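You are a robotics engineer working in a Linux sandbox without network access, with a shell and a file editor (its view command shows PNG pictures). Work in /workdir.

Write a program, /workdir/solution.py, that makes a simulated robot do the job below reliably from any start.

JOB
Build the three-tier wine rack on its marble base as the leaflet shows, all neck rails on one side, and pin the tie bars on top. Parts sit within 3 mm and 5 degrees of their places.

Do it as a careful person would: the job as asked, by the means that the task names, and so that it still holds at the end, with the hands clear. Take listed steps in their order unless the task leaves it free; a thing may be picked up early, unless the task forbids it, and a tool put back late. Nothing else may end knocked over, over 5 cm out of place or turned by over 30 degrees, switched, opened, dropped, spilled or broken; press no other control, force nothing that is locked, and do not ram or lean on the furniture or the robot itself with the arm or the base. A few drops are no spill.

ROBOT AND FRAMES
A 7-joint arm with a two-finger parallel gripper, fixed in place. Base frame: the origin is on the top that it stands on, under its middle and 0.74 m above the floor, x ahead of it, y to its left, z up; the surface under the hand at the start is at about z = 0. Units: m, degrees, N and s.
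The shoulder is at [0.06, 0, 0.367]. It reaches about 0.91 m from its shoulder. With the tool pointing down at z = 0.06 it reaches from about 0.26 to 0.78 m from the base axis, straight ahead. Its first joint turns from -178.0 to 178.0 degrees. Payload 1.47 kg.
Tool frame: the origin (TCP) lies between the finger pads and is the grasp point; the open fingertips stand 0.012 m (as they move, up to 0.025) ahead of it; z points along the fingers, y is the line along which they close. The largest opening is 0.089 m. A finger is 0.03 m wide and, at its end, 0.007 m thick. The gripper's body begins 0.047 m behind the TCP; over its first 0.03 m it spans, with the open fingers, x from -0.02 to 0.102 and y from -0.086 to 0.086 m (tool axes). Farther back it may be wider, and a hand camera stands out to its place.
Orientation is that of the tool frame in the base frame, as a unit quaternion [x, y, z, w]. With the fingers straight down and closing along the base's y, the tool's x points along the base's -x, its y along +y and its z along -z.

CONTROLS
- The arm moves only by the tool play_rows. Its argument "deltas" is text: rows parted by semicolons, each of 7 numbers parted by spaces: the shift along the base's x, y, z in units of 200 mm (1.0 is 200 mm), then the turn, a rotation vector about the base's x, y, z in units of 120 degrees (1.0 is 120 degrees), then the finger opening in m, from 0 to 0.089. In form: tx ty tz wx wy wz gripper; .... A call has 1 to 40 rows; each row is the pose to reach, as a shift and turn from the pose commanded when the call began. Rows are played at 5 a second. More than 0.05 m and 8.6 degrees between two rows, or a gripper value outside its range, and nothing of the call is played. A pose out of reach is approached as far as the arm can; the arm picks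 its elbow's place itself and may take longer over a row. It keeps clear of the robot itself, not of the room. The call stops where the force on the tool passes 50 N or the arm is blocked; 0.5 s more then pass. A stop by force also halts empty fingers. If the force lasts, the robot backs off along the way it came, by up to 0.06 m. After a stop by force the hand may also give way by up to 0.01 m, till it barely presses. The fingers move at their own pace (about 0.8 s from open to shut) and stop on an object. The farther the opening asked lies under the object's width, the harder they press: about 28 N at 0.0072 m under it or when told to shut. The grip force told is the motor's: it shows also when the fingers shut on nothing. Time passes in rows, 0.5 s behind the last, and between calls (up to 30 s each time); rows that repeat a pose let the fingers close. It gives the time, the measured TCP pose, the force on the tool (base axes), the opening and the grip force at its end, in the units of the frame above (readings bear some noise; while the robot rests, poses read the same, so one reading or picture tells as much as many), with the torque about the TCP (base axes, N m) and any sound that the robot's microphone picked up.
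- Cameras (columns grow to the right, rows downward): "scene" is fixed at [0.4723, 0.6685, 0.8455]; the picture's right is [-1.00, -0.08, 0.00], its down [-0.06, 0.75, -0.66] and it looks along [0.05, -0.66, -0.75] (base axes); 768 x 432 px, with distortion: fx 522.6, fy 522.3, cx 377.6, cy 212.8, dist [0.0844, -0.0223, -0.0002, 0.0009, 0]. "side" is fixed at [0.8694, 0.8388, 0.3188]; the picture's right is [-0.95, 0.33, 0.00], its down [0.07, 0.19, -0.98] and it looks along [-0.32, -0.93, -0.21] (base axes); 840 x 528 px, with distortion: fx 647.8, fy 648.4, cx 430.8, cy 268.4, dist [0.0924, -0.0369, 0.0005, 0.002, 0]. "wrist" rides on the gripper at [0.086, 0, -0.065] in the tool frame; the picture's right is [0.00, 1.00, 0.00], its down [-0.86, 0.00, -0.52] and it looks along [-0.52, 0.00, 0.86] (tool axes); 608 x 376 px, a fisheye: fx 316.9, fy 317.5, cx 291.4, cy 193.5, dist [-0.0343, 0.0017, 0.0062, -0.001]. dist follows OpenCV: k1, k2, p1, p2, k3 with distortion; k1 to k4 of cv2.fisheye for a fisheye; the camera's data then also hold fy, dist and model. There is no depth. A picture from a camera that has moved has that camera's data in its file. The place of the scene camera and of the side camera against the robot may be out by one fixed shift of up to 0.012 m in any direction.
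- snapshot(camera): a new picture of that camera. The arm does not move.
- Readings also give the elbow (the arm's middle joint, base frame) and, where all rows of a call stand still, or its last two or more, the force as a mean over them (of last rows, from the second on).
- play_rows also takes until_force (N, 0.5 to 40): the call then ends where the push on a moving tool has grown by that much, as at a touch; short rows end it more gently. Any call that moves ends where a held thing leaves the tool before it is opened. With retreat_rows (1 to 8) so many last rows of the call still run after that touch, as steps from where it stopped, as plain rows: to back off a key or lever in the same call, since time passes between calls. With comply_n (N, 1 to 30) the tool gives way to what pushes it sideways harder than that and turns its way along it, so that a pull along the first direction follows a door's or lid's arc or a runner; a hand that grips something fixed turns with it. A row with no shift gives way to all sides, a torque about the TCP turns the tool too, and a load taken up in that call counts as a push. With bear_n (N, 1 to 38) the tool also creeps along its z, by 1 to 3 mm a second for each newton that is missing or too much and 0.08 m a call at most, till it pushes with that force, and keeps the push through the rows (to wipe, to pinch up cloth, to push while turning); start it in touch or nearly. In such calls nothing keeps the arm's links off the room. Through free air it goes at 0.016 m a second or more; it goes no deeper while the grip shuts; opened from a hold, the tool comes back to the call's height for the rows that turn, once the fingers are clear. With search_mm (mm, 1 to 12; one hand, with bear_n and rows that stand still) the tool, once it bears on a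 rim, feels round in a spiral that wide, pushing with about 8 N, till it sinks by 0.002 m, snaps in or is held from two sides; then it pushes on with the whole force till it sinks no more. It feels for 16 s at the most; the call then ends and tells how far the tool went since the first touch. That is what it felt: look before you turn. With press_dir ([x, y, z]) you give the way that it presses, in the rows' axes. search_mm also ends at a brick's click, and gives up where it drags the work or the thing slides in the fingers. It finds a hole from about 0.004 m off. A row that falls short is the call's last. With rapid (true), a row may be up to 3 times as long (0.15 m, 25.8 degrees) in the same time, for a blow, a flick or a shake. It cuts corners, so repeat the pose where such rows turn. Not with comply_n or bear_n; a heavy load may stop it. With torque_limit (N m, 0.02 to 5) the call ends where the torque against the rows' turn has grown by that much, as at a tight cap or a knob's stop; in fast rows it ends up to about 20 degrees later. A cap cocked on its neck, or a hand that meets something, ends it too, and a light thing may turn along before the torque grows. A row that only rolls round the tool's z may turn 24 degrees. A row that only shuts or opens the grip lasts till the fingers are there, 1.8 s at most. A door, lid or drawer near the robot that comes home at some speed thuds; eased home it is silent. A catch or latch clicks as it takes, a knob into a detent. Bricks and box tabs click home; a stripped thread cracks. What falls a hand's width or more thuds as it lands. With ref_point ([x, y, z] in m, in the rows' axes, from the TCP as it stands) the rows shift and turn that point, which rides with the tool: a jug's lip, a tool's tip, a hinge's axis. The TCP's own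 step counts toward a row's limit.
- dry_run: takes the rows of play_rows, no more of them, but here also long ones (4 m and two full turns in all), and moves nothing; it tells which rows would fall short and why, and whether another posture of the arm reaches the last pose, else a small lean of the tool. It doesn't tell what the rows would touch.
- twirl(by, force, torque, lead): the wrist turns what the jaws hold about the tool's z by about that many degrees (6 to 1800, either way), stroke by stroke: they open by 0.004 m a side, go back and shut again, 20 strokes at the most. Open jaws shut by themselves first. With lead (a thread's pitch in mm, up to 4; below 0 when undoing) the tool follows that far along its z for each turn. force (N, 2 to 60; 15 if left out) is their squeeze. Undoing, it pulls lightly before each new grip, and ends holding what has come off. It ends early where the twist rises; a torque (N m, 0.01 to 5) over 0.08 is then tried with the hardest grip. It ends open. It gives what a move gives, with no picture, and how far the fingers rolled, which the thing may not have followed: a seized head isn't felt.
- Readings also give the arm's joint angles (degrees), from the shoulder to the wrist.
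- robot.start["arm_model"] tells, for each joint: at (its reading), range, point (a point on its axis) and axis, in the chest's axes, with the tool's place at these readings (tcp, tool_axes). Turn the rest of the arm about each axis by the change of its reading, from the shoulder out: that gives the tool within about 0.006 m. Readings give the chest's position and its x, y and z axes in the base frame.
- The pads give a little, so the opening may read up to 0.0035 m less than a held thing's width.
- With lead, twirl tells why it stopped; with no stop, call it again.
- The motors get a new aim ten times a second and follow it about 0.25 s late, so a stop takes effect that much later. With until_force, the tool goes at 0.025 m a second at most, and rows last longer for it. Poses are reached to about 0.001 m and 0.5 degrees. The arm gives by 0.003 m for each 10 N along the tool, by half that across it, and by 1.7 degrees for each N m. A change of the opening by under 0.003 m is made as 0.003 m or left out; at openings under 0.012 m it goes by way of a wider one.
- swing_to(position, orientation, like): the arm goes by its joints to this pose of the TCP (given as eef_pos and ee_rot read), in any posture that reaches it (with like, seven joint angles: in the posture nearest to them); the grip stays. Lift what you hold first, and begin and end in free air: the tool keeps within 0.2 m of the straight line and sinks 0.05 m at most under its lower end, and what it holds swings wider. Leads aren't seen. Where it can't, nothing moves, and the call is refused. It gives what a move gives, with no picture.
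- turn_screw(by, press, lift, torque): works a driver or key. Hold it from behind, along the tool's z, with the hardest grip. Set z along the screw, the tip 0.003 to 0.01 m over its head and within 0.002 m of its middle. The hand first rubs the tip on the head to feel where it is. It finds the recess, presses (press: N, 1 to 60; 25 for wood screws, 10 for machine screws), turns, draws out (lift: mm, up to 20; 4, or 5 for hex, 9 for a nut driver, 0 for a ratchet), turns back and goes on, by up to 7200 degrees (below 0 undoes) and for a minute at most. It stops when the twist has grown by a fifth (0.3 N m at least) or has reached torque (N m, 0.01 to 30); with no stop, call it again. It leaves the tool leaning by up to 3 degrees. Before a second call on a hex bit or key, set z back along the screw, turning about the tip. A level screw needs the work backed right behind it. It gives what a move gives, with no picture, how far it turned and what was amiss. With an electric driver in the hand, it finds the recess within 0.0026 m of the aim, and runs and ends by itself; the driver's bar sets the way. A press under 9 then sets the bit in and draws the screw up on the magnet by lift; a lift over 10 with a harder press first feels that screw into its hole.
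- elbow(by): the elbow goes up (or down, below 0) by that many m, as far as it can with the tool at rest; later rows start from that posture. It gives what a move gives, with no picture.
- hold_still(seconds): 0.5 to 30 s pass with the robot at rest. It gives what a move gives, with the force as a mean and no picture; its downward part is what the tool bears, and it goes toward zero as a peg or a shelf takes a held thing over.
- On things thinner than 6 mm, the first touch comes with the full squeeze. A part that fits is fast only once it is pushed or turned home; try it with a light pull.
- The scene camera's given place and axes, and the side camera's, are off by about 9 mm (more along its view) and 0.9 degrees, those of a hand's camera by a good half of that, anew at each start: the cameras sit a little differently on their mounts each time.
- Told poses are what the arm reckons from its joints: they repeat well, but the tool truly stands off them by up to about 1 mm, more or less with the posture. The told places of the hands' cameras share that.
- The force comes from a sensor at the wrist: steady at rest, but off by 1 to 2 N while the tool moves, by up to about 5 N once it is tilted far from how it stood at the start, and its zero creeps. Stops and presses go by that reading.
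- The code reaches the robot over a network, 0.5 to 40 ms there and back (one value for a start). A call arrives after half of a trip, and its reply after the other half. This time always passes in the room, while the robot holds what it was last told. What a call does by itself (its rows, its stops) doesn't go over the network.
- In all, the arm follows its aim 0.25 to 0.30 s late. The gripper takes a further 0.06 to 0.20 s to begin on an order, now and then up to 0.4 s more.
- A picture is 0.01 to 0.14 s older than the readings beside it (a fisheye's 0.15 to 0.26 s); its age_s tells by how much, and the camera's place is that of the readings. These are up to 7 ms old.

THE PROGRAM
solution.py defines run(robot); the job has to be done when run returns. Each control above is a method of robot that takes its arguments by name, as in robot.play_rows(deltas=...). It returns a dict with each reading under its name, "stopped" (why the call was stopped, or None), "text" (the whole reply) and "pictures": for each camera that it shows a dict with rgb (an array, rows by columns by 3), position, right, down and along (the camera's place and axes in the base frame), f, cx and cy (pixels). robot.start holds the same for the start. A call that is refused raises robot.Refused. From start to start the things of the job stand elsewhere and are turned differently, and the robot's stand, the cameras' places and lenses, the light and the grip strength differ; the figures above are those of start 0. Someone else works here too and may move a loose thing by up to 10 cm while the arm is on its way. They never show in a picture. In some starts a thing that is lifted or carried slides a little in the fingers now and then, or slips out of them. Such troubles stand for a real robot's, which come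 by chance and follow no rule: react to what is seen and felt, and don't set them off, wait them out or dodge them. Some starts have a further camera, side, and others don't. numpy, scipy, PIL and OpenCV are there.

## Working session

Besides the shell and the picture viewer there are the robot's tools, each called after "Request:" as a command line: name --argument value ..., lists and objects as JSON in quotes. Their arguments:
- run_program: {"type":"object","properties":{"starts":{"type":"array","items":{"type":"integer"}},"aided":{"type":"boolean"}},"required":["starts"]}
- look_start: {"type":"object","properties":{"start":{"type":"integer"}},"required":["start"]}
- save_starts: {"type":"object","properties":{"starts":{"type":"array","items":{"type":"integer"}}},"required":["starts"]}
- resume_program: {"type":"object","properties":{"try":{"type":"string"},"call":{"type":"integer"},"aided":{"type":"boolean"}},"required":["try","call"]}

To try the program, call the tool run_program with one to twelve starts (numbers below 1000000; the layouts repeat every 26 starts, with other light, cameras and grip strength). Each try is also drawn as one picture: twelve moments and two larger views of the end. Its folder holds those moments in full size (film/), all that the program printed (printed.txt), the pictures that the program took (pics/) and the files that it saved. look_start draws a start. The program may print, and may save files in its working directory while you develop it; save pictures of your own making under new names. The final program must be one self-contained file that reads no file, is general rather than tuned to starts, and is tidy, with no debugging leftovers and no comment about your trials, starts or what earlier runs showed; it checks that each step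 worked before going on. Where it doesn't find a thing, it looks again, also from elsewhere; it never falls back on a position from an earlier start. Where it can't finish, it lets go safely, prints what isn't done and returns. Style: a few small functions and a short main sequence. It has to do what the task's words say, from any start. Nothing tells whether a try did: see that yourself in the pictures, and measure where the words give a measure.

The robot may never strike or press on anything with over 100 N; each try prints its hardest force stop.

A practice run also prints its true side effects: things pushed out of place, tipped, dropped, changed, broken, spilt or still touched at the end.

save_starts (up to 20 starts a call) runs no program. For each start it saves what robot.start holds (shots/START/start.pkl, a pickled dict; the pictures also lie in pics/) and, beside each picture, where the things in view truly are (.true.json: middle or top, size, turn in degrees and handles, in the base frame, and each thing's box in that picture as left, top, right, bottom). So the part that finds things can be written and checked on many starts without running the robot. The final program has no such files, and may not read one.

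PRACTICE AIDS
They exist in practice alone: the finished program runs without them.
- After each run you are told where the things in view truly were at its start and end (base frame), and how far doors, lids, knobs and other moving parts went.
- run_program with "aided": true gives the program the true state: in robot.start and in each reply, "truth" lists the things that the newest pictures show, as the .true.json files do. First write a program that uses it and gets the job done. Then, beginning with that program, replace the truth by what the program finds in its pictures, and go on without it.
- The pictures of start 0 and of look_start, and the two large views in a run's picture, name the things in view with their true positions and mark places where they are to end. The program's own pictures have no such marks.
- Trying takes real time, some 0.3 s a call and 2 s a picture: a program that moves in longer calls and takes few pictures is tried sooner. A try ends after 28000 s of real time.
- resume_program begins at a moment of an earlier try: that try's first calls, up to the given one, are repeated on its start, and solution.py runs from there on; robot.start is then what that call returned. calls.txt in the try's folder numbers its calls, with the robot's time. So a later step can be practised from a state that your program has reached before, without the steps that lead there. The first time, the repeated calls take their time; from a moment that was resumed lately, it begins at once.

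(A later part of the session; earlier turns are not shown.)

View /workdir/v/a.png

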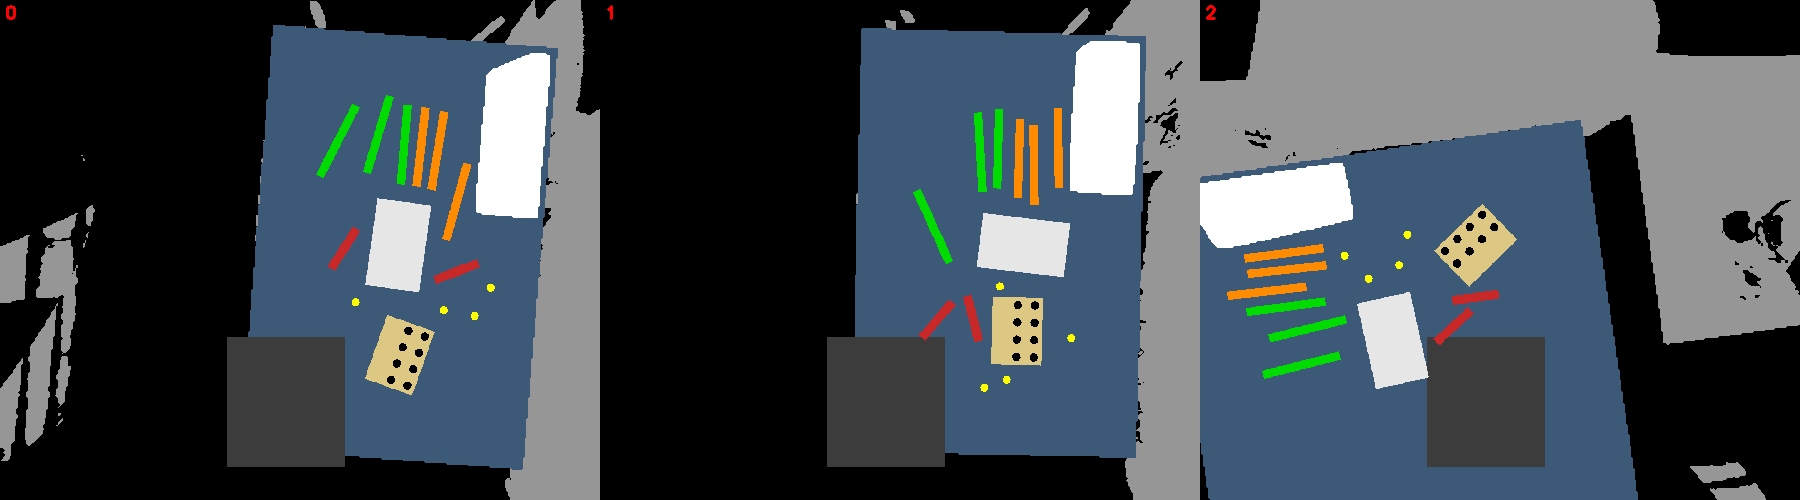

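```bash
cd /workdir && ls && ls src runs && cat src/a_base.py src/b_view.py
```

```text
ba0.py
cal.pkl
common.py
explib.py
geo.py
m0.npy
meas.py
meas2.py
mont.py
pics
plot_layouts.py
runs
shots
solution.py
src
start0
t1.py
t2.py
t3.py
t4.py
t5.py
t6.py
t7.py
t8.py
v
runs:
003_start0
004_start0
005_start0
006_start0
006_start10
006_start11
006_start2
006_start4
006_start5
006_start8
006_start9
007_start0
007_start26
007_start52
007_start78
008_start101
008_start102
008_start103
008_start104
008_start105
008_start106
009_start105
009_start106
009_start107

src:
a_base.py
arm0.py
b_view.py
c_fit.py
d_plan.py
e_scene.py
"""Builds the three-tier wine rack on its marble base, guided by the wrist camera and by touch."""
from dataclasses import dataclass
from functools import cache
from itertools import product

import cv2
import numpy as np
from numpy.linalg import inv
from scipy.spatial import cKDTree
from scipy.spatial.transform import Rotation
from scipy.special import expit

MM = 0.001
UP = np.array([0.0, 0.0, 1.0])
FLAT = np.array([1.0, 1.0, 0.0])


class Setback(Exception):
    """A step did not work and may be tried afresh."""


class Stuck(Exception):
    """The job cannot go on."""


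# ---------------------------------------------------------------- frames

def turn(axis, degrees):
    """Pose turned about its x (0), y (1) or z (2) axis."""
    c, s = np.cos(np.radians(degrees)), np.sin(np.radians(degrees))
    i, j = (axis + 1) % 3, (axis + 2) % 3
    pose = np.eye(4)
    pose[i, i], pose[i, j], pose[j, i], pose[j, j] = c, -s, s, c
    return pose


def shift(offset, axes=np.eye(3)):
    pose = np.eye(4)
    pose[:3, :3], pose[:3, 3] = axes, offset
    return pose


def nudge(step, about=np.zeros(3)):
    """Motion by a shift (step[:3]) and a rotation vector (step[3:]) about a point."""
    return shift(about + step[:3], Rotation.from_rotvec(step[3:]).as_matrix()) @ shift(-about)


def apply(pose, points):
    return np.asarray(points) @ pose[:3, :3].T + pose[:3, 3]


def heading(vector):
    return np.degrees(np.arctan2(vector[1], vector[0]))


def length(vectors):
    return np.linalg.norm(vectors, axis=-1)


def apart(a, b):
    """Distance (m) and angle (degrees) between two poses."""
    cosine = (np.sum(a[:3, :3] * b[:3, :3]) - 1) / 2
    return length(a[:3, 3] - b[:3, 3]), np.degrees(np.arccos(np.clip(cosine, -1, 1)))


# ---------------------------------------------------------------- the parts

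def dense(line, step):
    """The polyline with points at most a step apart."""
    line = np.array(line, float)
    pieces = [np.linspace(a, b, int(length(b - a) / step) + 2)[:-1] for a, b in zip(line, line[1:])]
    return np.concatenate(pieces + [line[-1:]])


def block(size_x, size_y, height, step=8):
    """Shapes are stacks of closed rings, sized in mm, with the origin in the middle of the foot."""
    ring = dense(np.array([(-1, -1), (1, -1), (1, 1), (-1, 1), (-1, -1)]) * [size_x / 2, size_y / 2], step)
    return MM * np.array([np.insert(ring, 2, z, axis=1) for z in (0, height)])


def lathe(*profile):
    angle = np.linspace(0, 2 * np.pi, 25)
    return MM * np.array([np.c_[r * np.cos(angle), r * np.sin(angle), 0 * angle + z] for r, z in dense(profile, 16)])


def rail(half_notch, depth):
    """A rail's shape and its notched top face."""
    radius = (half_notch ** 2 + depth ** 2) / (2 * depth)
    x = np.linspace(-half_notch, half_notch, 13)
    z = 40 - depth + radius - np.sqrt(radius ** 2 - x ** 2)
    top = dense([(-118, 40), *zip(x - 43, z), *zip(x + 43, z), (118, 40)], 8)
    side = np.r_[top, dense([(118, 40), (118, 0), (-118, 0), (-118, 40)], 8)]
    rings = MM * np.array([np.insert(side, 1, y, axis=1) for y in (-11, 11)])
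    return rings, rings[:, :len(top)].swapaxes(0, 1)


class Kind:
    """A sort of part; its face is the surface whose outline shows best while it stands upright."""

    def __init__(self, name, colour, rings, face=None, holes=(), is_round=False):
        self.name, self.colour, self.rings, self.is_round = name, colour, rings, is_round
        self.face = rings if face is None else face
        self.size = np.ptp(rings, axis=(0, 1))
        self.holes = np.array([(x * MM, 0, self.size[2]) for x in holes])


BASE = Kind('marble base', 'pale', block(260, 160, 35), block(259, 159, 18.9)[1:])
HOLDER = Kind('post holder', 'wood', block(200, 148, 22), block(200, 148, 22)[1:])
NECK = Kind('neck rail', 'wood', *rail(15, 10), holes=(-102, 102))
BELLY = Kind('belly rail', 'wood', *rail(35, 22), holes=(-102, 102))
BAR = Kind('tie bar', 'brown', block(138, 24, 14), holes=(-55, 55))
POST = Kind('post', 'black', lathe((2.8, 0), (5, 3), (5, 15), (11, 15), (11, 77), (5, 77), (5, 89), (2.8, 92)),
            is_round=True)
PIN = Kind('pin', 'brass', lathe((2.8, 0), (5, 3), (5, 29.5), (10.5, 29.5), (10.5, 40.5), (7.2, 44)), is_round=True)
RIM = lathe((5.4, 0))[0]
SOCKETS = MM * np.array(list(product((-78, -26, 26, 78), (-52, 0, 52), (7,))))


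@dataclass(eq=False)
class Thing:
    kind: Kind
    pose: np.ndarray

    @property
    def points(self):
        return apply(self.pose, self.kind.rings).reshape(-1, 3)

    @property
    def middle(self):
        return apply(self.pose, UP * self.kind.size[2] / 2)

    @property
    def upright(self):
        return self.pose[2, 2] > 0.8


# ---------------------------------------------------------------- pictures

FINGER = ((0, 7, 25), (0, 7, 6), (0, 12, 4), (0, 14, -12), (4, 22, -18), (4, 35, -32), (4, 43, -62))  # inner, outer, z
CONTRAST = {'pale': (1, 0, 0), 'wood': (1, 0, -1), 'brown': (1.5, -0.8, -1), 'brass': (0.4, 0, -1),
            'black': (-0.4, -0.4, -0.2)}
ON_TABLE = np.diag([0.02, 0.02, 0, 0, 0, 0.1])
FIXED = np.zeros((6, 6))
GAMMA = 1.7


def fingers(opening):
    """The shapes of both fingers in the tool frame."""
    drawn_back = 0.055 - np.sqrt(0.055 ** 2 - (opening / 2 - 0.009) ** 2)
    rings = MM * np.array([[(-15, a, z), (-15, b, z), (15, b, z), (15, a, z), (-15, a, z)] for a, b, z in FINGER])
    rings += [0, opening / 2, -drawn_back]
    return rings, rings * [1, -1, 1]


def sample(image, pixels):
    """The image's values at an array of pixel positions."""
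    shape = pixels.shape[:-1]
    grid = np.float32(pixels).reshape(shape[0], -1, 2)
    return cv2.remap(image, grid, None, cv2.INTER_LINEAR).reshape(shape + image.shape[2:])


def paint(canvas, rings):
    """Fills the silhouette of a shape whose rings are given in pixels."""
    rings = np.int32(np.round(rings * 16))
    quads = np.stack([rings[:-1, :-1], rings[:-1, 1:], rings[1:, 1:], rings[1:, :-1]], 2).reshape(-1, 4, 2)
    for polygon in (rings[0], rings[-1], *quads):
        cv2.fillPoly(canvas, [polygon], 1, shift=4)
    return canvas


def grow(mask, cells):
    return cv2.dilate(np.uint8(mask), cv2.getStructuringElement(cv2.MORPH_ELLIPSE, (2 * cells + 1,) * 2))


def tones(rgb):
    """Lightness, warmth and greenness on a log scale."""
    red, green, blue = np.moveaxis(np.log(rgb + 6), -1, 0)
    return np.stack([green, red - blue, green - (red + blue) / 2], -1)


class Camera:
    """What all wrist pictures share: the table's tones as a colour reference and the correction of the mount."""

    def __init__(self, picture):
        found = tones(cv2.blur(np.float32(picture['rgb']), (5, 5))).reshape(-1, 3)
        found = found[found[:, 0] > 3.9]
        self.table = np.median(found[found[:, 1] < np.percentile(found[:, 1], 5) + 0.17], 0)
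        self.mount = np.eye(4)


class View:
    """One picture of the wrist camera."""

    def __init__(self, camera, picture, tool, opening):
        self.camera, self.tool, self.opening = camera, tool, opening
        axes = np.array([picture['right'], picture['down'], picture['along']]).T
        self.told = shift(picture['position'], Rotation.from_matrix(axes).as_matrix())
        self.focus = np.array([picture['f'], picture['fy']])
        self.centre = np.array([picture['cx'], picture['cy']])
        self.angles = np.linspace(0, 1.5, 300)
        self.radii = self.angles * np.polyval([*picture['dist'][::-1], 1], self.angles ** 2)
        self.rgb = cv2.GaussianBlur(np.float32(picture['rgb']), (0, 0), 0.6)
        self.mask()

    @property
    def pose(self):
        return self.told @ self.camera.mount

    def mask(self, things=()):
        """Blanks out the rim of the lens, the fingers and these things."""
        rows, columns = np.indices(self.rgb.shape[:2])
        hidden = np.uint8(np.hypot(columns - self.centre[0], rows - self.centre[1]) > 1.01 * self.focus[0])
        hidden[[0, -1]] = hidden[:, [0, -1]] = 1
        for finger in fingers(self.opening):
            paint(hidden, self.project(apply(self.tool, finger)))
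        for thing in things:
            paint(hidden, self.project(apply(thing.pose, thing.kind.rings)))
        self.sight = 1 - grow(hidden, 5)
        return self

    def project(self, points):
        local = apply(inv(self.pose), points)
        off_axis = length(local[..., :2]) + 1e-12
        radius = np.interp(np.arctan2(off_axis, local[..., 2]), self.angles, self.radii)
        return self.centre + self.focus * local[..., :2] * (radius / off_axis)[..., None]

    def in_sight(self, pixels):
        return sample(self.sight, pixels) > 0

    def likeness(self, colour, pixels):
        """From 0 to 1, how well these pixels suit a material."""
        light, warm, green = np.moveaxis(tones(sample(self.rgb, pixels)) - self.camera.table, -1, 0)
        table = expit((0.2 - warm) / 0.03) * expit((0.45 - light) / 0.05) * expit((0.08 - green) / 0.015)
        black = expit((-0.4 - light) / 0.1) * expit((0.58 - warm) / 0.04)
        brown = expit((-0.03 - green) / 0.01) * expit((0.15 - light) / 0.08)
        others = {'pale': expit((light + 0.1) / 0.08) * expit((0.54 - warm) / 0.03),
                  'wood': expit((warm - 0.53) / 0.04) * expit(green / 0.012) * expit((light + 0.5) / 0.2),
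                  'brown': brown, 'black': black, 'brass': (1 - black) * (1 - brown)}
        return table if colour == 'table' else (1 - table) * others[colour]


def outline(view, thing, zoom=4):
    """Pixels in sight along the thing's expected outline and holes, their outward normals and their points in space."""
    points = apply(thing.pose, thing.kind.face if thing.upright else thing.kind.rings)
    pixels = view.project(points)
    low, high = np.clip([pixels.min((0, 1)) - 2, pixels.max((0, 1)) + 2], 0, view.rgb.shape[1::-1])
    canvas = paint(np.zeros(np.int32((high - low) * zoom + 1)[::-1], np.uint8), (pixels - low) * zoom)
    points = points.reshape(-1, 3)
    for hole in thing.kind.holes if thing.upright else ():
        rim = apply(thing.pose, hole + RIM)
        cv2.fillPoly(canvas, [np.int32((view.project(rim) - low) * zoom * 16)], 0, shift=4)
        points = np.r_[points, rim]
    lines = [c[:, 0] for c in cv2.findContours(canvas, cv2.RETR_LIST, cv2.CHAIN_APPROX_NONE)[0] if len(c) > 30]
    if not lines:
        return np.zeros((0, 2)), np.zeros((0, 2)), np.zeros((0, 3))
    edge = np.concatenate([c[::6] for c in lines]) / zoom + low
    along = np.concatenate([(np.roll(c, -5, 0) - np.roll(c, 5, 0))[::6] for c in lines])
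    normals = along[:, ::-1] * [-1, 1] / np.maximum(length(along), 1)[:, None]
    seen = view.in_sight(edge)
    return edge[seen], normals[seen], points[cKDTree(view.project(points)).query(edge[seen])[1]]
```

```bash
cd /workdir && cat src/c_fit.py src/e_scene.py
```

```text
def edges(view, thing, reach):
    """For each outline point: its place, its normal and how many pixels out the pictured edge lies (nan if none)."""
    pixels, normals, points = outline(view, thing)
    if not len(pixels):
        return points, normals, np.zeros(0)
    steps, out = np.arange(-reach, reach + 0.1, 0.5), normals[:, None]
    line = pixels[:, None] + steps[:, None] * out
    inner, outer = sample(view.rgb, line - 0.75 * out), sample(view.rgb, line + 0.75 * out)
    fall = (inner ** GAMMA - outer ** GAMMA) @ CONTRAST[thing.kind.colour]
    fall /= GAMMA * (inner.mean((1, 2))[:, None] + 1) ** (GAMMA - 1)
    before, here, after = fall[:, :-2], fall[:, 1:-1], fall[:, 2:]
    plausible = (0.15 + view.likeness(thing.kind.colour, line - 2 * out)) * (1 - 0.5 * (steps / reach) ** 2)
    merit = here * (here > before) * (here >= after) * plausible[:, 1:-1]
    best = np.arange(len(merit)), merit.argmax(1)
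    offsets = steps[best[1] + 1] + 0.25 * (after - before)[best] / np.maximum((2 * here - before - after)[best], 1e-6)
    return points, normals, np.where(merit[best] > 4, offsets, np.nan)


def fit(views, groups, reaches=(8, 5, 3, 2), freedom=ON_TABLE, mount_freedom=FIXED):
    """Moves each rigid group of things, and the camera's mount, until the outlines lie on the pictured edges."""
    moved = np.zeros(6 * len(groups) + 6)
    for reach in reaches:
        stiffness, pull = np.eye(len(moved)), -moved
        pivots = [np.mean([thing.middle for thing in group], 0) for group in groups]
        for view, (k, group) in product(views, enumerate(groups)):
            points, normals, offsets = map(np.concatenate, zip(*(edges(view, thing, reach) for thing in group)))
            points, normals, offsets = (a[np.isfinite(offsets)] for a in (points, normals, offsets))
            flow = (view.project(points[:, None] + 1e-5 * np.eye(3)) - view.project(points)[:, None]) / 1e-5
            slope = np.sum(flow * normals[:, None], -1)
            axes, eye = view.pose[:3, :3], view.pose[:3, 3]
            rows = np.c_[np.c_[slope, np.cross(points - pivots[k], slope)] @ freedom,
                         -np.c_[slope @ axes, np.cross(points - eye, slope) @ axes] @ mount_freedom]
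            weighted = 0.04 * rows.T / (1 + (offsets / (0.3 * reach)) ** 2)
            columns = np.r_[6 * k:6 * k + 6, -6:0]
            stiffness[np.ix_(columns, columns)] += weighted @ rows
            pull[columns] += weighted @ offsets
        step = np.linalg.solve(stiffness, pull)
        moved += step
        for group, pivot, own in zip(groups, pivots, step.reshape(-1, 6)):
            for thing in group:
                thing.pose = nudge(freedom @ own, pivot) @ thing.pose
        views[0].camera.mount = views[0].camera.mount @ nudge(mount_freedom @ step[-6:])


def match(views, thing):
    """Share of the thing's outline, as far as it is in sight, that lies on pictured edges."""
    offsets = np.concatenate([edges(view, thing, 3)[2] for view in views])
    return np.sum(np.abs(offsets) < 1.2) / (len(offsets) + 10)


def overhead(views, colour, centre, half, z, cell):
    """A level grid, each view's likeness to the material on it, and how squarely the view sees each cell."""
    axis = np.arange(-half, half, cell)
    grid = np.stack(np.meshgrid(centre[0] + axis, centre[1] + axis, z), -1)[:, :, 0]
    values, weights = [], []
    for view in views:
        pixels, eye = view.project(grid), view.pose[:3, 3]
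        values.append(view.likeness(colour, pixels))
        weights.append(np.float32(view.in_sight(pixels) * ((eye[2] - z) / length(grid - eye)) ** 6))
    return grid, np.array(values), np.array(weights)


def sightings(views, kind, posture, centre, half, count, cell=0.003):
    """The likeliest places of a kind of thing, found by sweeping its plan over the table."""
    shape = apply(posture, kind.face if posture[2, 2] > 0.8 else kind.rings)
    grid, values, weights = overhead(views, kind.colour, centre, half, shape[..., 2].max() - 0.008 * kind.is_round, cell)
    evidence = (values * weights).sum(0) / (weights.sum(0) + 0.003)
    radius = length(shape[..., :2]).max()
    middle = int(radius / cell) + 4
    best, best_yaw = np.zeros((2, *evidence.shape))
    for yaw in np.arange(0, 180 if posture[2, 2] > 0.8 else 360, np.degrees(2 * cell / radius)):
        plan = paint(np.zeros((2 * middle + 1,) * 2, np.uint8), apply(turn(2, yaw), shape)[..., :2] / cell + middle)
        ring = grow(plan, 2) - plan
        score = cv2.filter2D(evidence, -1, plan / plan.sum() - ring / ring.sum())
        best_yaw[score > best] = yaw
        best = np.maximum(best, score)
    peaks = np.argwhere((best == cv2.dilate(best, np.ones((9, 9)))) & (best > 0.2))
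    peaks = sorted(map(tuple, peaks), key=lambda peak: -best[peak])[:count]
    return [Thing(kind, shift(grid[peak] * FLAT) @ turn(2, best_yaw[peak]) @ posture) for peak in peaks]


# ---------------------------------------------------------------- what is where

NEEDED = {HOLDER: 1, NECK: 3, BELLY: 3, BAR: 2, POST: 8, PIN: 4}
GOOD_MATCH = {BASE: 0.55, HOLDER: 0.6, NECK: 0.72, BELLY: 0.72, BAR: 0.6, POST: 0.5, PIN: 0.6}
MOUNT_FREEDOM = np.diag([0.01, 0.01, 0.01, 0.02, 0.02, 0.02])
STANDING = np.eye(4)
FALLEN = {POST: [shift([-0.046, 0, 0.011]) @ turn(1, 90)],
          PIN: [shift([-0.022, 0, 0.0045]) @ turn(1, 78), shift([0, 0, 0.044]) @ DOWN]}


class Scene:
    """The base, the parts built on it, and the things that stand loose."""

    def __init__(self, base, room):
        self.base, self.room, self.built, self.loose = base, room, [], []

    def others(self, thing=None):
        return [other for other in (self.base, *self.built, *self.loose) if other is not thing]

    def spare(self, kind):
        return [thing for thing in self.loose if thing.kind is kind]

    def missing(self, kind):
        return NEEDED[kind] - sum(thing.kind is kind for thing in self.others())

    def free_sockets(self):
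        places = [holder.pose @ shift(socket) for holder in self.spare(HOLDER) for socket in SOCKETS]
        return [place for place in places if all(apart(place, thing.pose)[0] > 0.02 for thing in self.loose)]

    def is_vacant(self, thing):
        """Whether no known thing takes up the same space."""
        core = (thing.points + 3 * thing.middle) / 4
        return not any((np.abs(apply(inv(other.pose), core) - UP * other.kind.size / 2) < other.kind.size / 2)
                       .all(1).mean() > 0.5 for other in self.others())

    def take_stock(self, views, centre, half):
        """Searches these views for whatever is not accounted for."""
        for kind in NEEDED:
            if self.missing(kind):
                found = [Thing(kind, place) for place in self.free_sockets() if kind.is_round]
                for posture in [STANDING] * (kind is not POST) + FALLEN.get(kind, []):
                    found += sightings(views, kind, posture, centre, half, 9 if half > 0.5 else 5)
                found = [thing for thing in found if self.room.read(self.room.edge, thing.middle[None])[0] > 0]
                self.adopt(views, [thing for thing in found if self.is_vacant(thing)])

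    def adopt(self, views, guesses):
        """Fits the guesses to the views and keeps the convincing ones, best first."""
        for thing in guesses:
            fit(views, [[thing]])
        for score, thing in sorted(((match(views, thing), thing) for thing in guesses), key=lambda pair: -pair[0]):
            twin = {NECK: BELLY, BELLY: NECK}.get(thing.kind)
            if score > GOOD_MATCH[thing.kind] and self.missing(thing.kind) and self.is_vacant(thing):
                if not twin or score > match(views, Thing(twin, thing.pose)):
                    self.loose.append(thing)
```

```bash
cd /workdir && cat src/d_plan.py
```

```text
# ---------------------------------------------------------------- reach and clearance

SHOULDER = np.array([0.06, 0.0, 0.367])
UPPER_ARM, FOREARM, HAND, WRIST_OFFSET = 0.298, 0.351, 0.247, 0.076
FINGERTIP, WIDE_OPEN = 0.025, 0.089
DOWN = turn(0, 180)
PLATE = (-0.08, 0.0425, 1, 0, 0.217, 0.175, 0, 0.066, 0.102)  # the robot's own, as boxes like those of footprint()
PEDESTAL = (0, 0, 1, 0, 0, 0, 0.135, -1, 0.015)
LEAFLET_LEAN, LEAFLET_TOP = 0.42, 0.29


def polar(pose):
    """A tool pose as seen from the first joint: bearing, radius, height, twist and the two parts of the tilt."""
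    offset = pose[:3, 3] - SHOULDER
    axes = (turn(2, -heading(offset)) @ pose)[:3, :3]
    tilt = np.array([axes[1, 2], -axes[0, 2], 0])
    tilt *= np.arctan2(length(tilt), -axes[2, 2]) / (length(tilt) + 1e-12)
    twist = heading([axes[0, 0] - axes[1, 1], axes[1, 0] + axes[0, 1]])
    return np.array([heading(offset), length(offset[:2]), pose[2, 3], twist, *tilt[:2]])


def from_polar(bearing, radius, z, twist, tilt_x=0.0, tilt_y=0.0):
    place = nudge(np.array([radius, 0, z, tilt_x, tilt_y, 0]))
    return shift(SHOULDER * FLAT) @ turn(2, bearing) @ place @ turn(2, twist) @ DOWN


def sweep(start, end, step=0.04):
    """Poses round the first joint from one polar pose to another, close enough together to be rows."""
    change = np.abs(end - start)
    way = np.hypot(np.radians(change[0]) * max(start[1], end[1]), length(change[1:3]))
    rotation = np.hypot(np.sum((end - start)[[0, 3]]), np.degrees(length(change[4:]))) + 0.3 * change[3]
    return [from_polar(*q) for q in np.linspace(start, end, int(max(way / step, rotation / 7.5)) + 2)[1:]]


def route(poses, step=0.04):
    """Rows through these poses, with a short halt at each."""
    return [row for a, b in zip(poses, poses[1:]) for row in sweep(polar(a), polar(b), step) + [b]]


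def wrist(pose):
    flange = pose[:3, 3] - HAND * pose[:3, 2]
    inward = pose[:3, :2] @ ((SHOULDER - flange) @ pose[:3, :2])
    return flange + WRIST_OFFSET * inward / length(inward)


def strain(pose):
    """A cost for how awkward a pose is for the arm; infinite where it is out of reach."""
    span, (bearing, _, _, twist, _, _) = length(wrist(pose) - SHOULDER), polar(pose)
    if not (0.148 < span < 0.641 and abs(twist) < 140 and -150 < bearing < 125 and pose[2, 2] < -0.62):
        return np.inf
    return 15 * max(span - 0.61, 0) + 8 * max(0.21 - span, 0) + 0.2 * (twist / 90) ** 2


@cache
def hand_balls(opening):
    """The hand as balls (x, y, z, radius) in the tool frame."""
    pads = [(x * MM, y, z, max(-z - 0.015, 0) / 12)
            for finger in fingers(opening) for _, y, z in finger[:, :2].reshape(-1, 3) for x in (-15, -7, 0, 7, 15)]
    camera = product((45, 68, 90), (-30, 0, 30), (-62, -90), (19,))
    body = product((0,), (-22, 0, 22), (-92, -125), (43,))
    neck = product((0,), (0,), (-160, -200, -240), (50,))
    return np.r_[pads, MM * np.array([*camera, *body, *neck])]


def arm_balls(pose, opening):
    """Hand and forearm as balls in the base frame, with the elbow up."""
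    centre, hand = wrist(pose), hand_balls(round(opening, 3))
    span = length(SHOULDER - centre)
    back = (SHOULDER - centre) / span
    rise = (UP - back * back[2]) / length(UP - back * back[2])
    angle = np.arccos(np.clip((FOREARM ** 2 + span ** 2 - UPPER_ARM ** 2) / (2 * FOREARM * span), -1, 1))
    forearm = [(*centre + far * (back * np.cos(angle) + rise * np.sin(angle)), 0.075) for far in (0, 0.06, 0.12, 0.2)]
    return np.r_[np.c_[apply(pose, hand[:, :3]), hand[:, 3]], forearm]


def footprint(thing):
    """An upright box round a thing: x, y, cosine, sine, half length, half width, rounding, bottom, top."""
    points = thing.points
    middle, size, angle = cv2.minAreaRect(np.float32(points[:, :2]))
    rounding = min(size) / 2 * (thing.kind.is_round and thing.upright)
    return *middle, *turn(2, angle)[:2, 0], *(np.array(size) / 2 - rounding), rounding, -1, points[:, 2].max()


def largest_patch(mask):
    """The outline of the largest solid patch of a map."""
    solid = cv2.morphologyEx(np.uint8(mask), cv2.MORPH_OPEN, np.ones((3, 3)))
    lines = cv2.findContours(solid, cv2.RETR_EXTERNAL, cv2.CHAIN_APPROX_SIMPLE)[0]
    return max(lines, key=cv2.contourArea, default=np.zeros((1, 1, 2), np.int32))


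class Room:
    """Maps of the distances to the table's edge, to the wall and to the foot of the leaflet, which leans back."""
    HALF, CELL = 1.3, 0.005

    def __init__(self, views, base):
        grid, table, weights = overhead(views, 'table', np.zeros(2), self.HALF, 0, self.CELL)
        pale = overhead(views, 'pale', np.zeros(2), self.HALF, 0, self.CELL)[1]
        bare = grow(((table > 0.5) & (weights > 0.004)).any(0), 0)
        corners = cv2.boxPoints(cv2.minAreaRect(largest_patch(bare)))
        top = cv2.fillConvexPoly(0 * bare, np.int32(corners), 1) > 0
        on_base = (np.abs(apply(inv(base.pose), grid)) < BASE.size / 2 + 0.02).all(-1)
        tall = ((pale * weights).sum(0) > 0.3 * weights.sum(0) + 0.001) & (bare == 0) & ~on_base
        leaflet = largest_patch(tall & (grow(~top, 4) == 0))
        across = min(corners[1] - corners[0], corners[2] - corners[1], key=length)
        self.lean = LEAFLET_LEAN * across / length(across) * np.sign(across @ (leaflet.mean((0, 1)) - corners.mean(0)))
        self.edge = self.distances(~top)
        self.wall = self.distances(tall & ~top & (length(grid) > 0.45))
        self.leaflet = self.distances(cv2.fillConvexPoly(0 * bare, cv2.convexHull(leaflet), 1) > 0)

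    def distances(self, mask):
        return (cv2.distanceTransform(np.uint8(~mask), cv2.DIST_L2, 5) - 0.5) * np.float32(self.CELL)

    def read(self, distances, places):
        return sample(distances, (places[..., :2] + self.HALF) / self.CELL)


class Obstacles:
    """What the arm and its load have to stay clear of."""

    def __init__(self, room, things):
        self.room, self.boxes = room, np.array([PLATE, PEDESTAL, *map(footprint, things)])

    def distance(self, points):
        x, y, cosine, sine, half_length, half_width, rounding, bottom, top = self.boxes.T
        dx, dy, z, room = points[:, :1] - x, points[:, 1:2] - y, points[:, 2:3], self.room
        flat = np.hypot(np.maximum(np.abs(dx * cosine + dy * sine) - half_length, 0),
                        np.maximum(np.abs(dy * cosine - dx * sine) - half_width, 0))
        boxes = np.hypot(np.maximum(flat - rounding, 0), np.maximum(np.maximum(z - top, bottom - z), 0)).min(1)
        leaflet = np.maximum(room.read(room.leaflet, points[:, :2] - z * room.lean), z[:, 0] - LEAFLET_TOP)
        return np.min([boxes, leaflet - 0.004, room.read(room.wall, points) - 0.01 - 0.1 * z[:, 0]], 0)

    def clearance(self, pose, opening):
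        balls = arm_balls(pose, opening)
        return np.min(self.distance(balls) - balls[:, 3])


# ---------------------------------------------------------------- grasps

LIFT = 0.1
PITCHES = (0, -10, 10, -20, 20, -30, 30, -45, 45, -55, 55)
ASIDES = [np.zeros(3)] + [far * turn(2, angle)[:3, 0] for far in (0.04, 0.08) for angle in range(-120, 121, 40)]


@dataclass
class Plan:
    cost: float
    spin: np.ndarray  # which of the thing's like poses the grip refers to
    grip: np.ndarray  # the tool in the thing's frame
    opening: float
    aside: np.ndarray  # how far the hand swerves on its way in and out
    goal: np.ndarray


@cache
def spins(kind):
    """The turns that leave a kind of part looking the same."""
    turns = [turn(2, angle) for angle in range(0, 360, 15 if kind.is_round else 180)]
    flipped = [spin @ shift(UP * kind.size[2]) @ DOWN for spin in turns]
    return turns + flipped * (kind in (POST, BAR))


@cache
def grips(kind):
    """Ways to hold a kind of part as (cost, distance from its middle, tool in the part's frame), cheapest first."""
    if kind.is_round:
        spots = {POST: ((0, 57), (0, 66)), PIN: ((0, 36), (-6, 36), (6, 36))}[kind]
    else:
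        x, _, z = kind.face[-1 if kind is BAR else ...].reshape(-1, 3).T / MM
        places = [side * far for far in (0, 10, 20, 35, 50, 70, 85, 100) for side in (1, -1) if far < x.max() - 15]
        spots = [(place, z[np.abs(x - place) < 16].mean() - (7 if kind is BAR else 10)) for place in places[1:]]
    ways = [(0.015 * abs(pitch) + 0.015 * abs(x) + 3 / (depth + 4), abs(x) * MM,
             shift([x * MM, 0, z * MM]) @ DOWN @ turn(1, pitch) @ shift(UP * (depth * MM - FINGERTIP)))
            for (x, z), pitch, depth in product(spots, PITCHES, (-1.5, 2, 5, 9, 17))]
    return sorted(ways, key=lambda way: way[0])


def crowding(clearance):
    return np.inf if clearance < 0.0018 else 250 * max(0.007 - clearance, 0)


def way_out(pose, aside):
    """The hand's corner poses from a grasp up into free air."""
    swerve = [shift(0.022 * UP) @ pose, shift(0.035 * UP + aside) @ pose] if aside.any() else []
    return [pose, *swerve, shift(LIFT * UP + aside) @ pose]


def best_pick(thing, grip, others, everything):
    """(cost, spin, opening, aside) of the best way to take a thing with this grip."""
    options = []
    for spin in spins(thing.kind):
        pose = thing.pose @ spin @ grip
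        if abs(pose[2, 1]) < 0.13 and strain(pose) < np.inf and arm_balls(pose, 0.022)[:, 2].min() > 0.0015:
            options += [(strain(pose) + crowding(everything.clearance(pose, opening)), spin, opening)
                        for opening in thing.kind.size[1] + np.array([0.015, 0.01, 0.006])]
    for cost, spin, opening in sorted((o for o in options if o[0] < np.inf), key=lambda o: o[0]):
        pose = thing.pose @ spin @ grip
        for aside in ASIDES:
            if all(strain(step) < np.inf and everything.clearance(step, opening) > 0.0015
                   and others.distance(thing.points + (step - pose)[:3, 3]).min() > 0.003
                   for step in route(way_out(pose, aside), 0.025) if step[2, 3] > pose[2, 3] + 0.0195):
                return cost + 5 * length(aside), spin, opening, aside
    return np.inf, None, None, None


def best_place(kind, goal, grip, others):
    """(cost, pose of the part) of the best way to set a part down at a goal with this grip."""
    options = [(np.inf, None)]
    for spin in spins(kind):
        pose = goal @ spin @ grip
        cost = max(strain(pose), strain(shift(0.05 * UP) @ pose))
        if cost < np.inf:
            room = others.clearance(shift(0.004 * UP) @ pose, kind.size[1] + 0.012)
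            options.append((cost + crowding(room), goal @ spin))
    return min(options, key=lambda option: option[0])


def plan_move(room, thing, goal, others, off_centre=1.0):
    """The cheapest plan that takes a thing to a goal without touching the others, or None."""
    around, everything, best = Obstacles(room, others), Obstacles(room, [*others, thing]), None
    for cost, distance, grip in grips(thing.kind):
        bound = best.cost if best else np.inf
        if distance <= off_centre and cost < bound:
            pick_cost, spin, opening, aside = best_pick(thing, grip, around, everything)
            if cost + pick_cost < bound:
                place_cost, placed = best_place(thing.kind, goal, grip, around)
                if cost + pick_cost + place_cost < bound:
                    best = Plan(cost + pick_cost + place_cost, spin, grip, opening, aside, placed)
    return best
```

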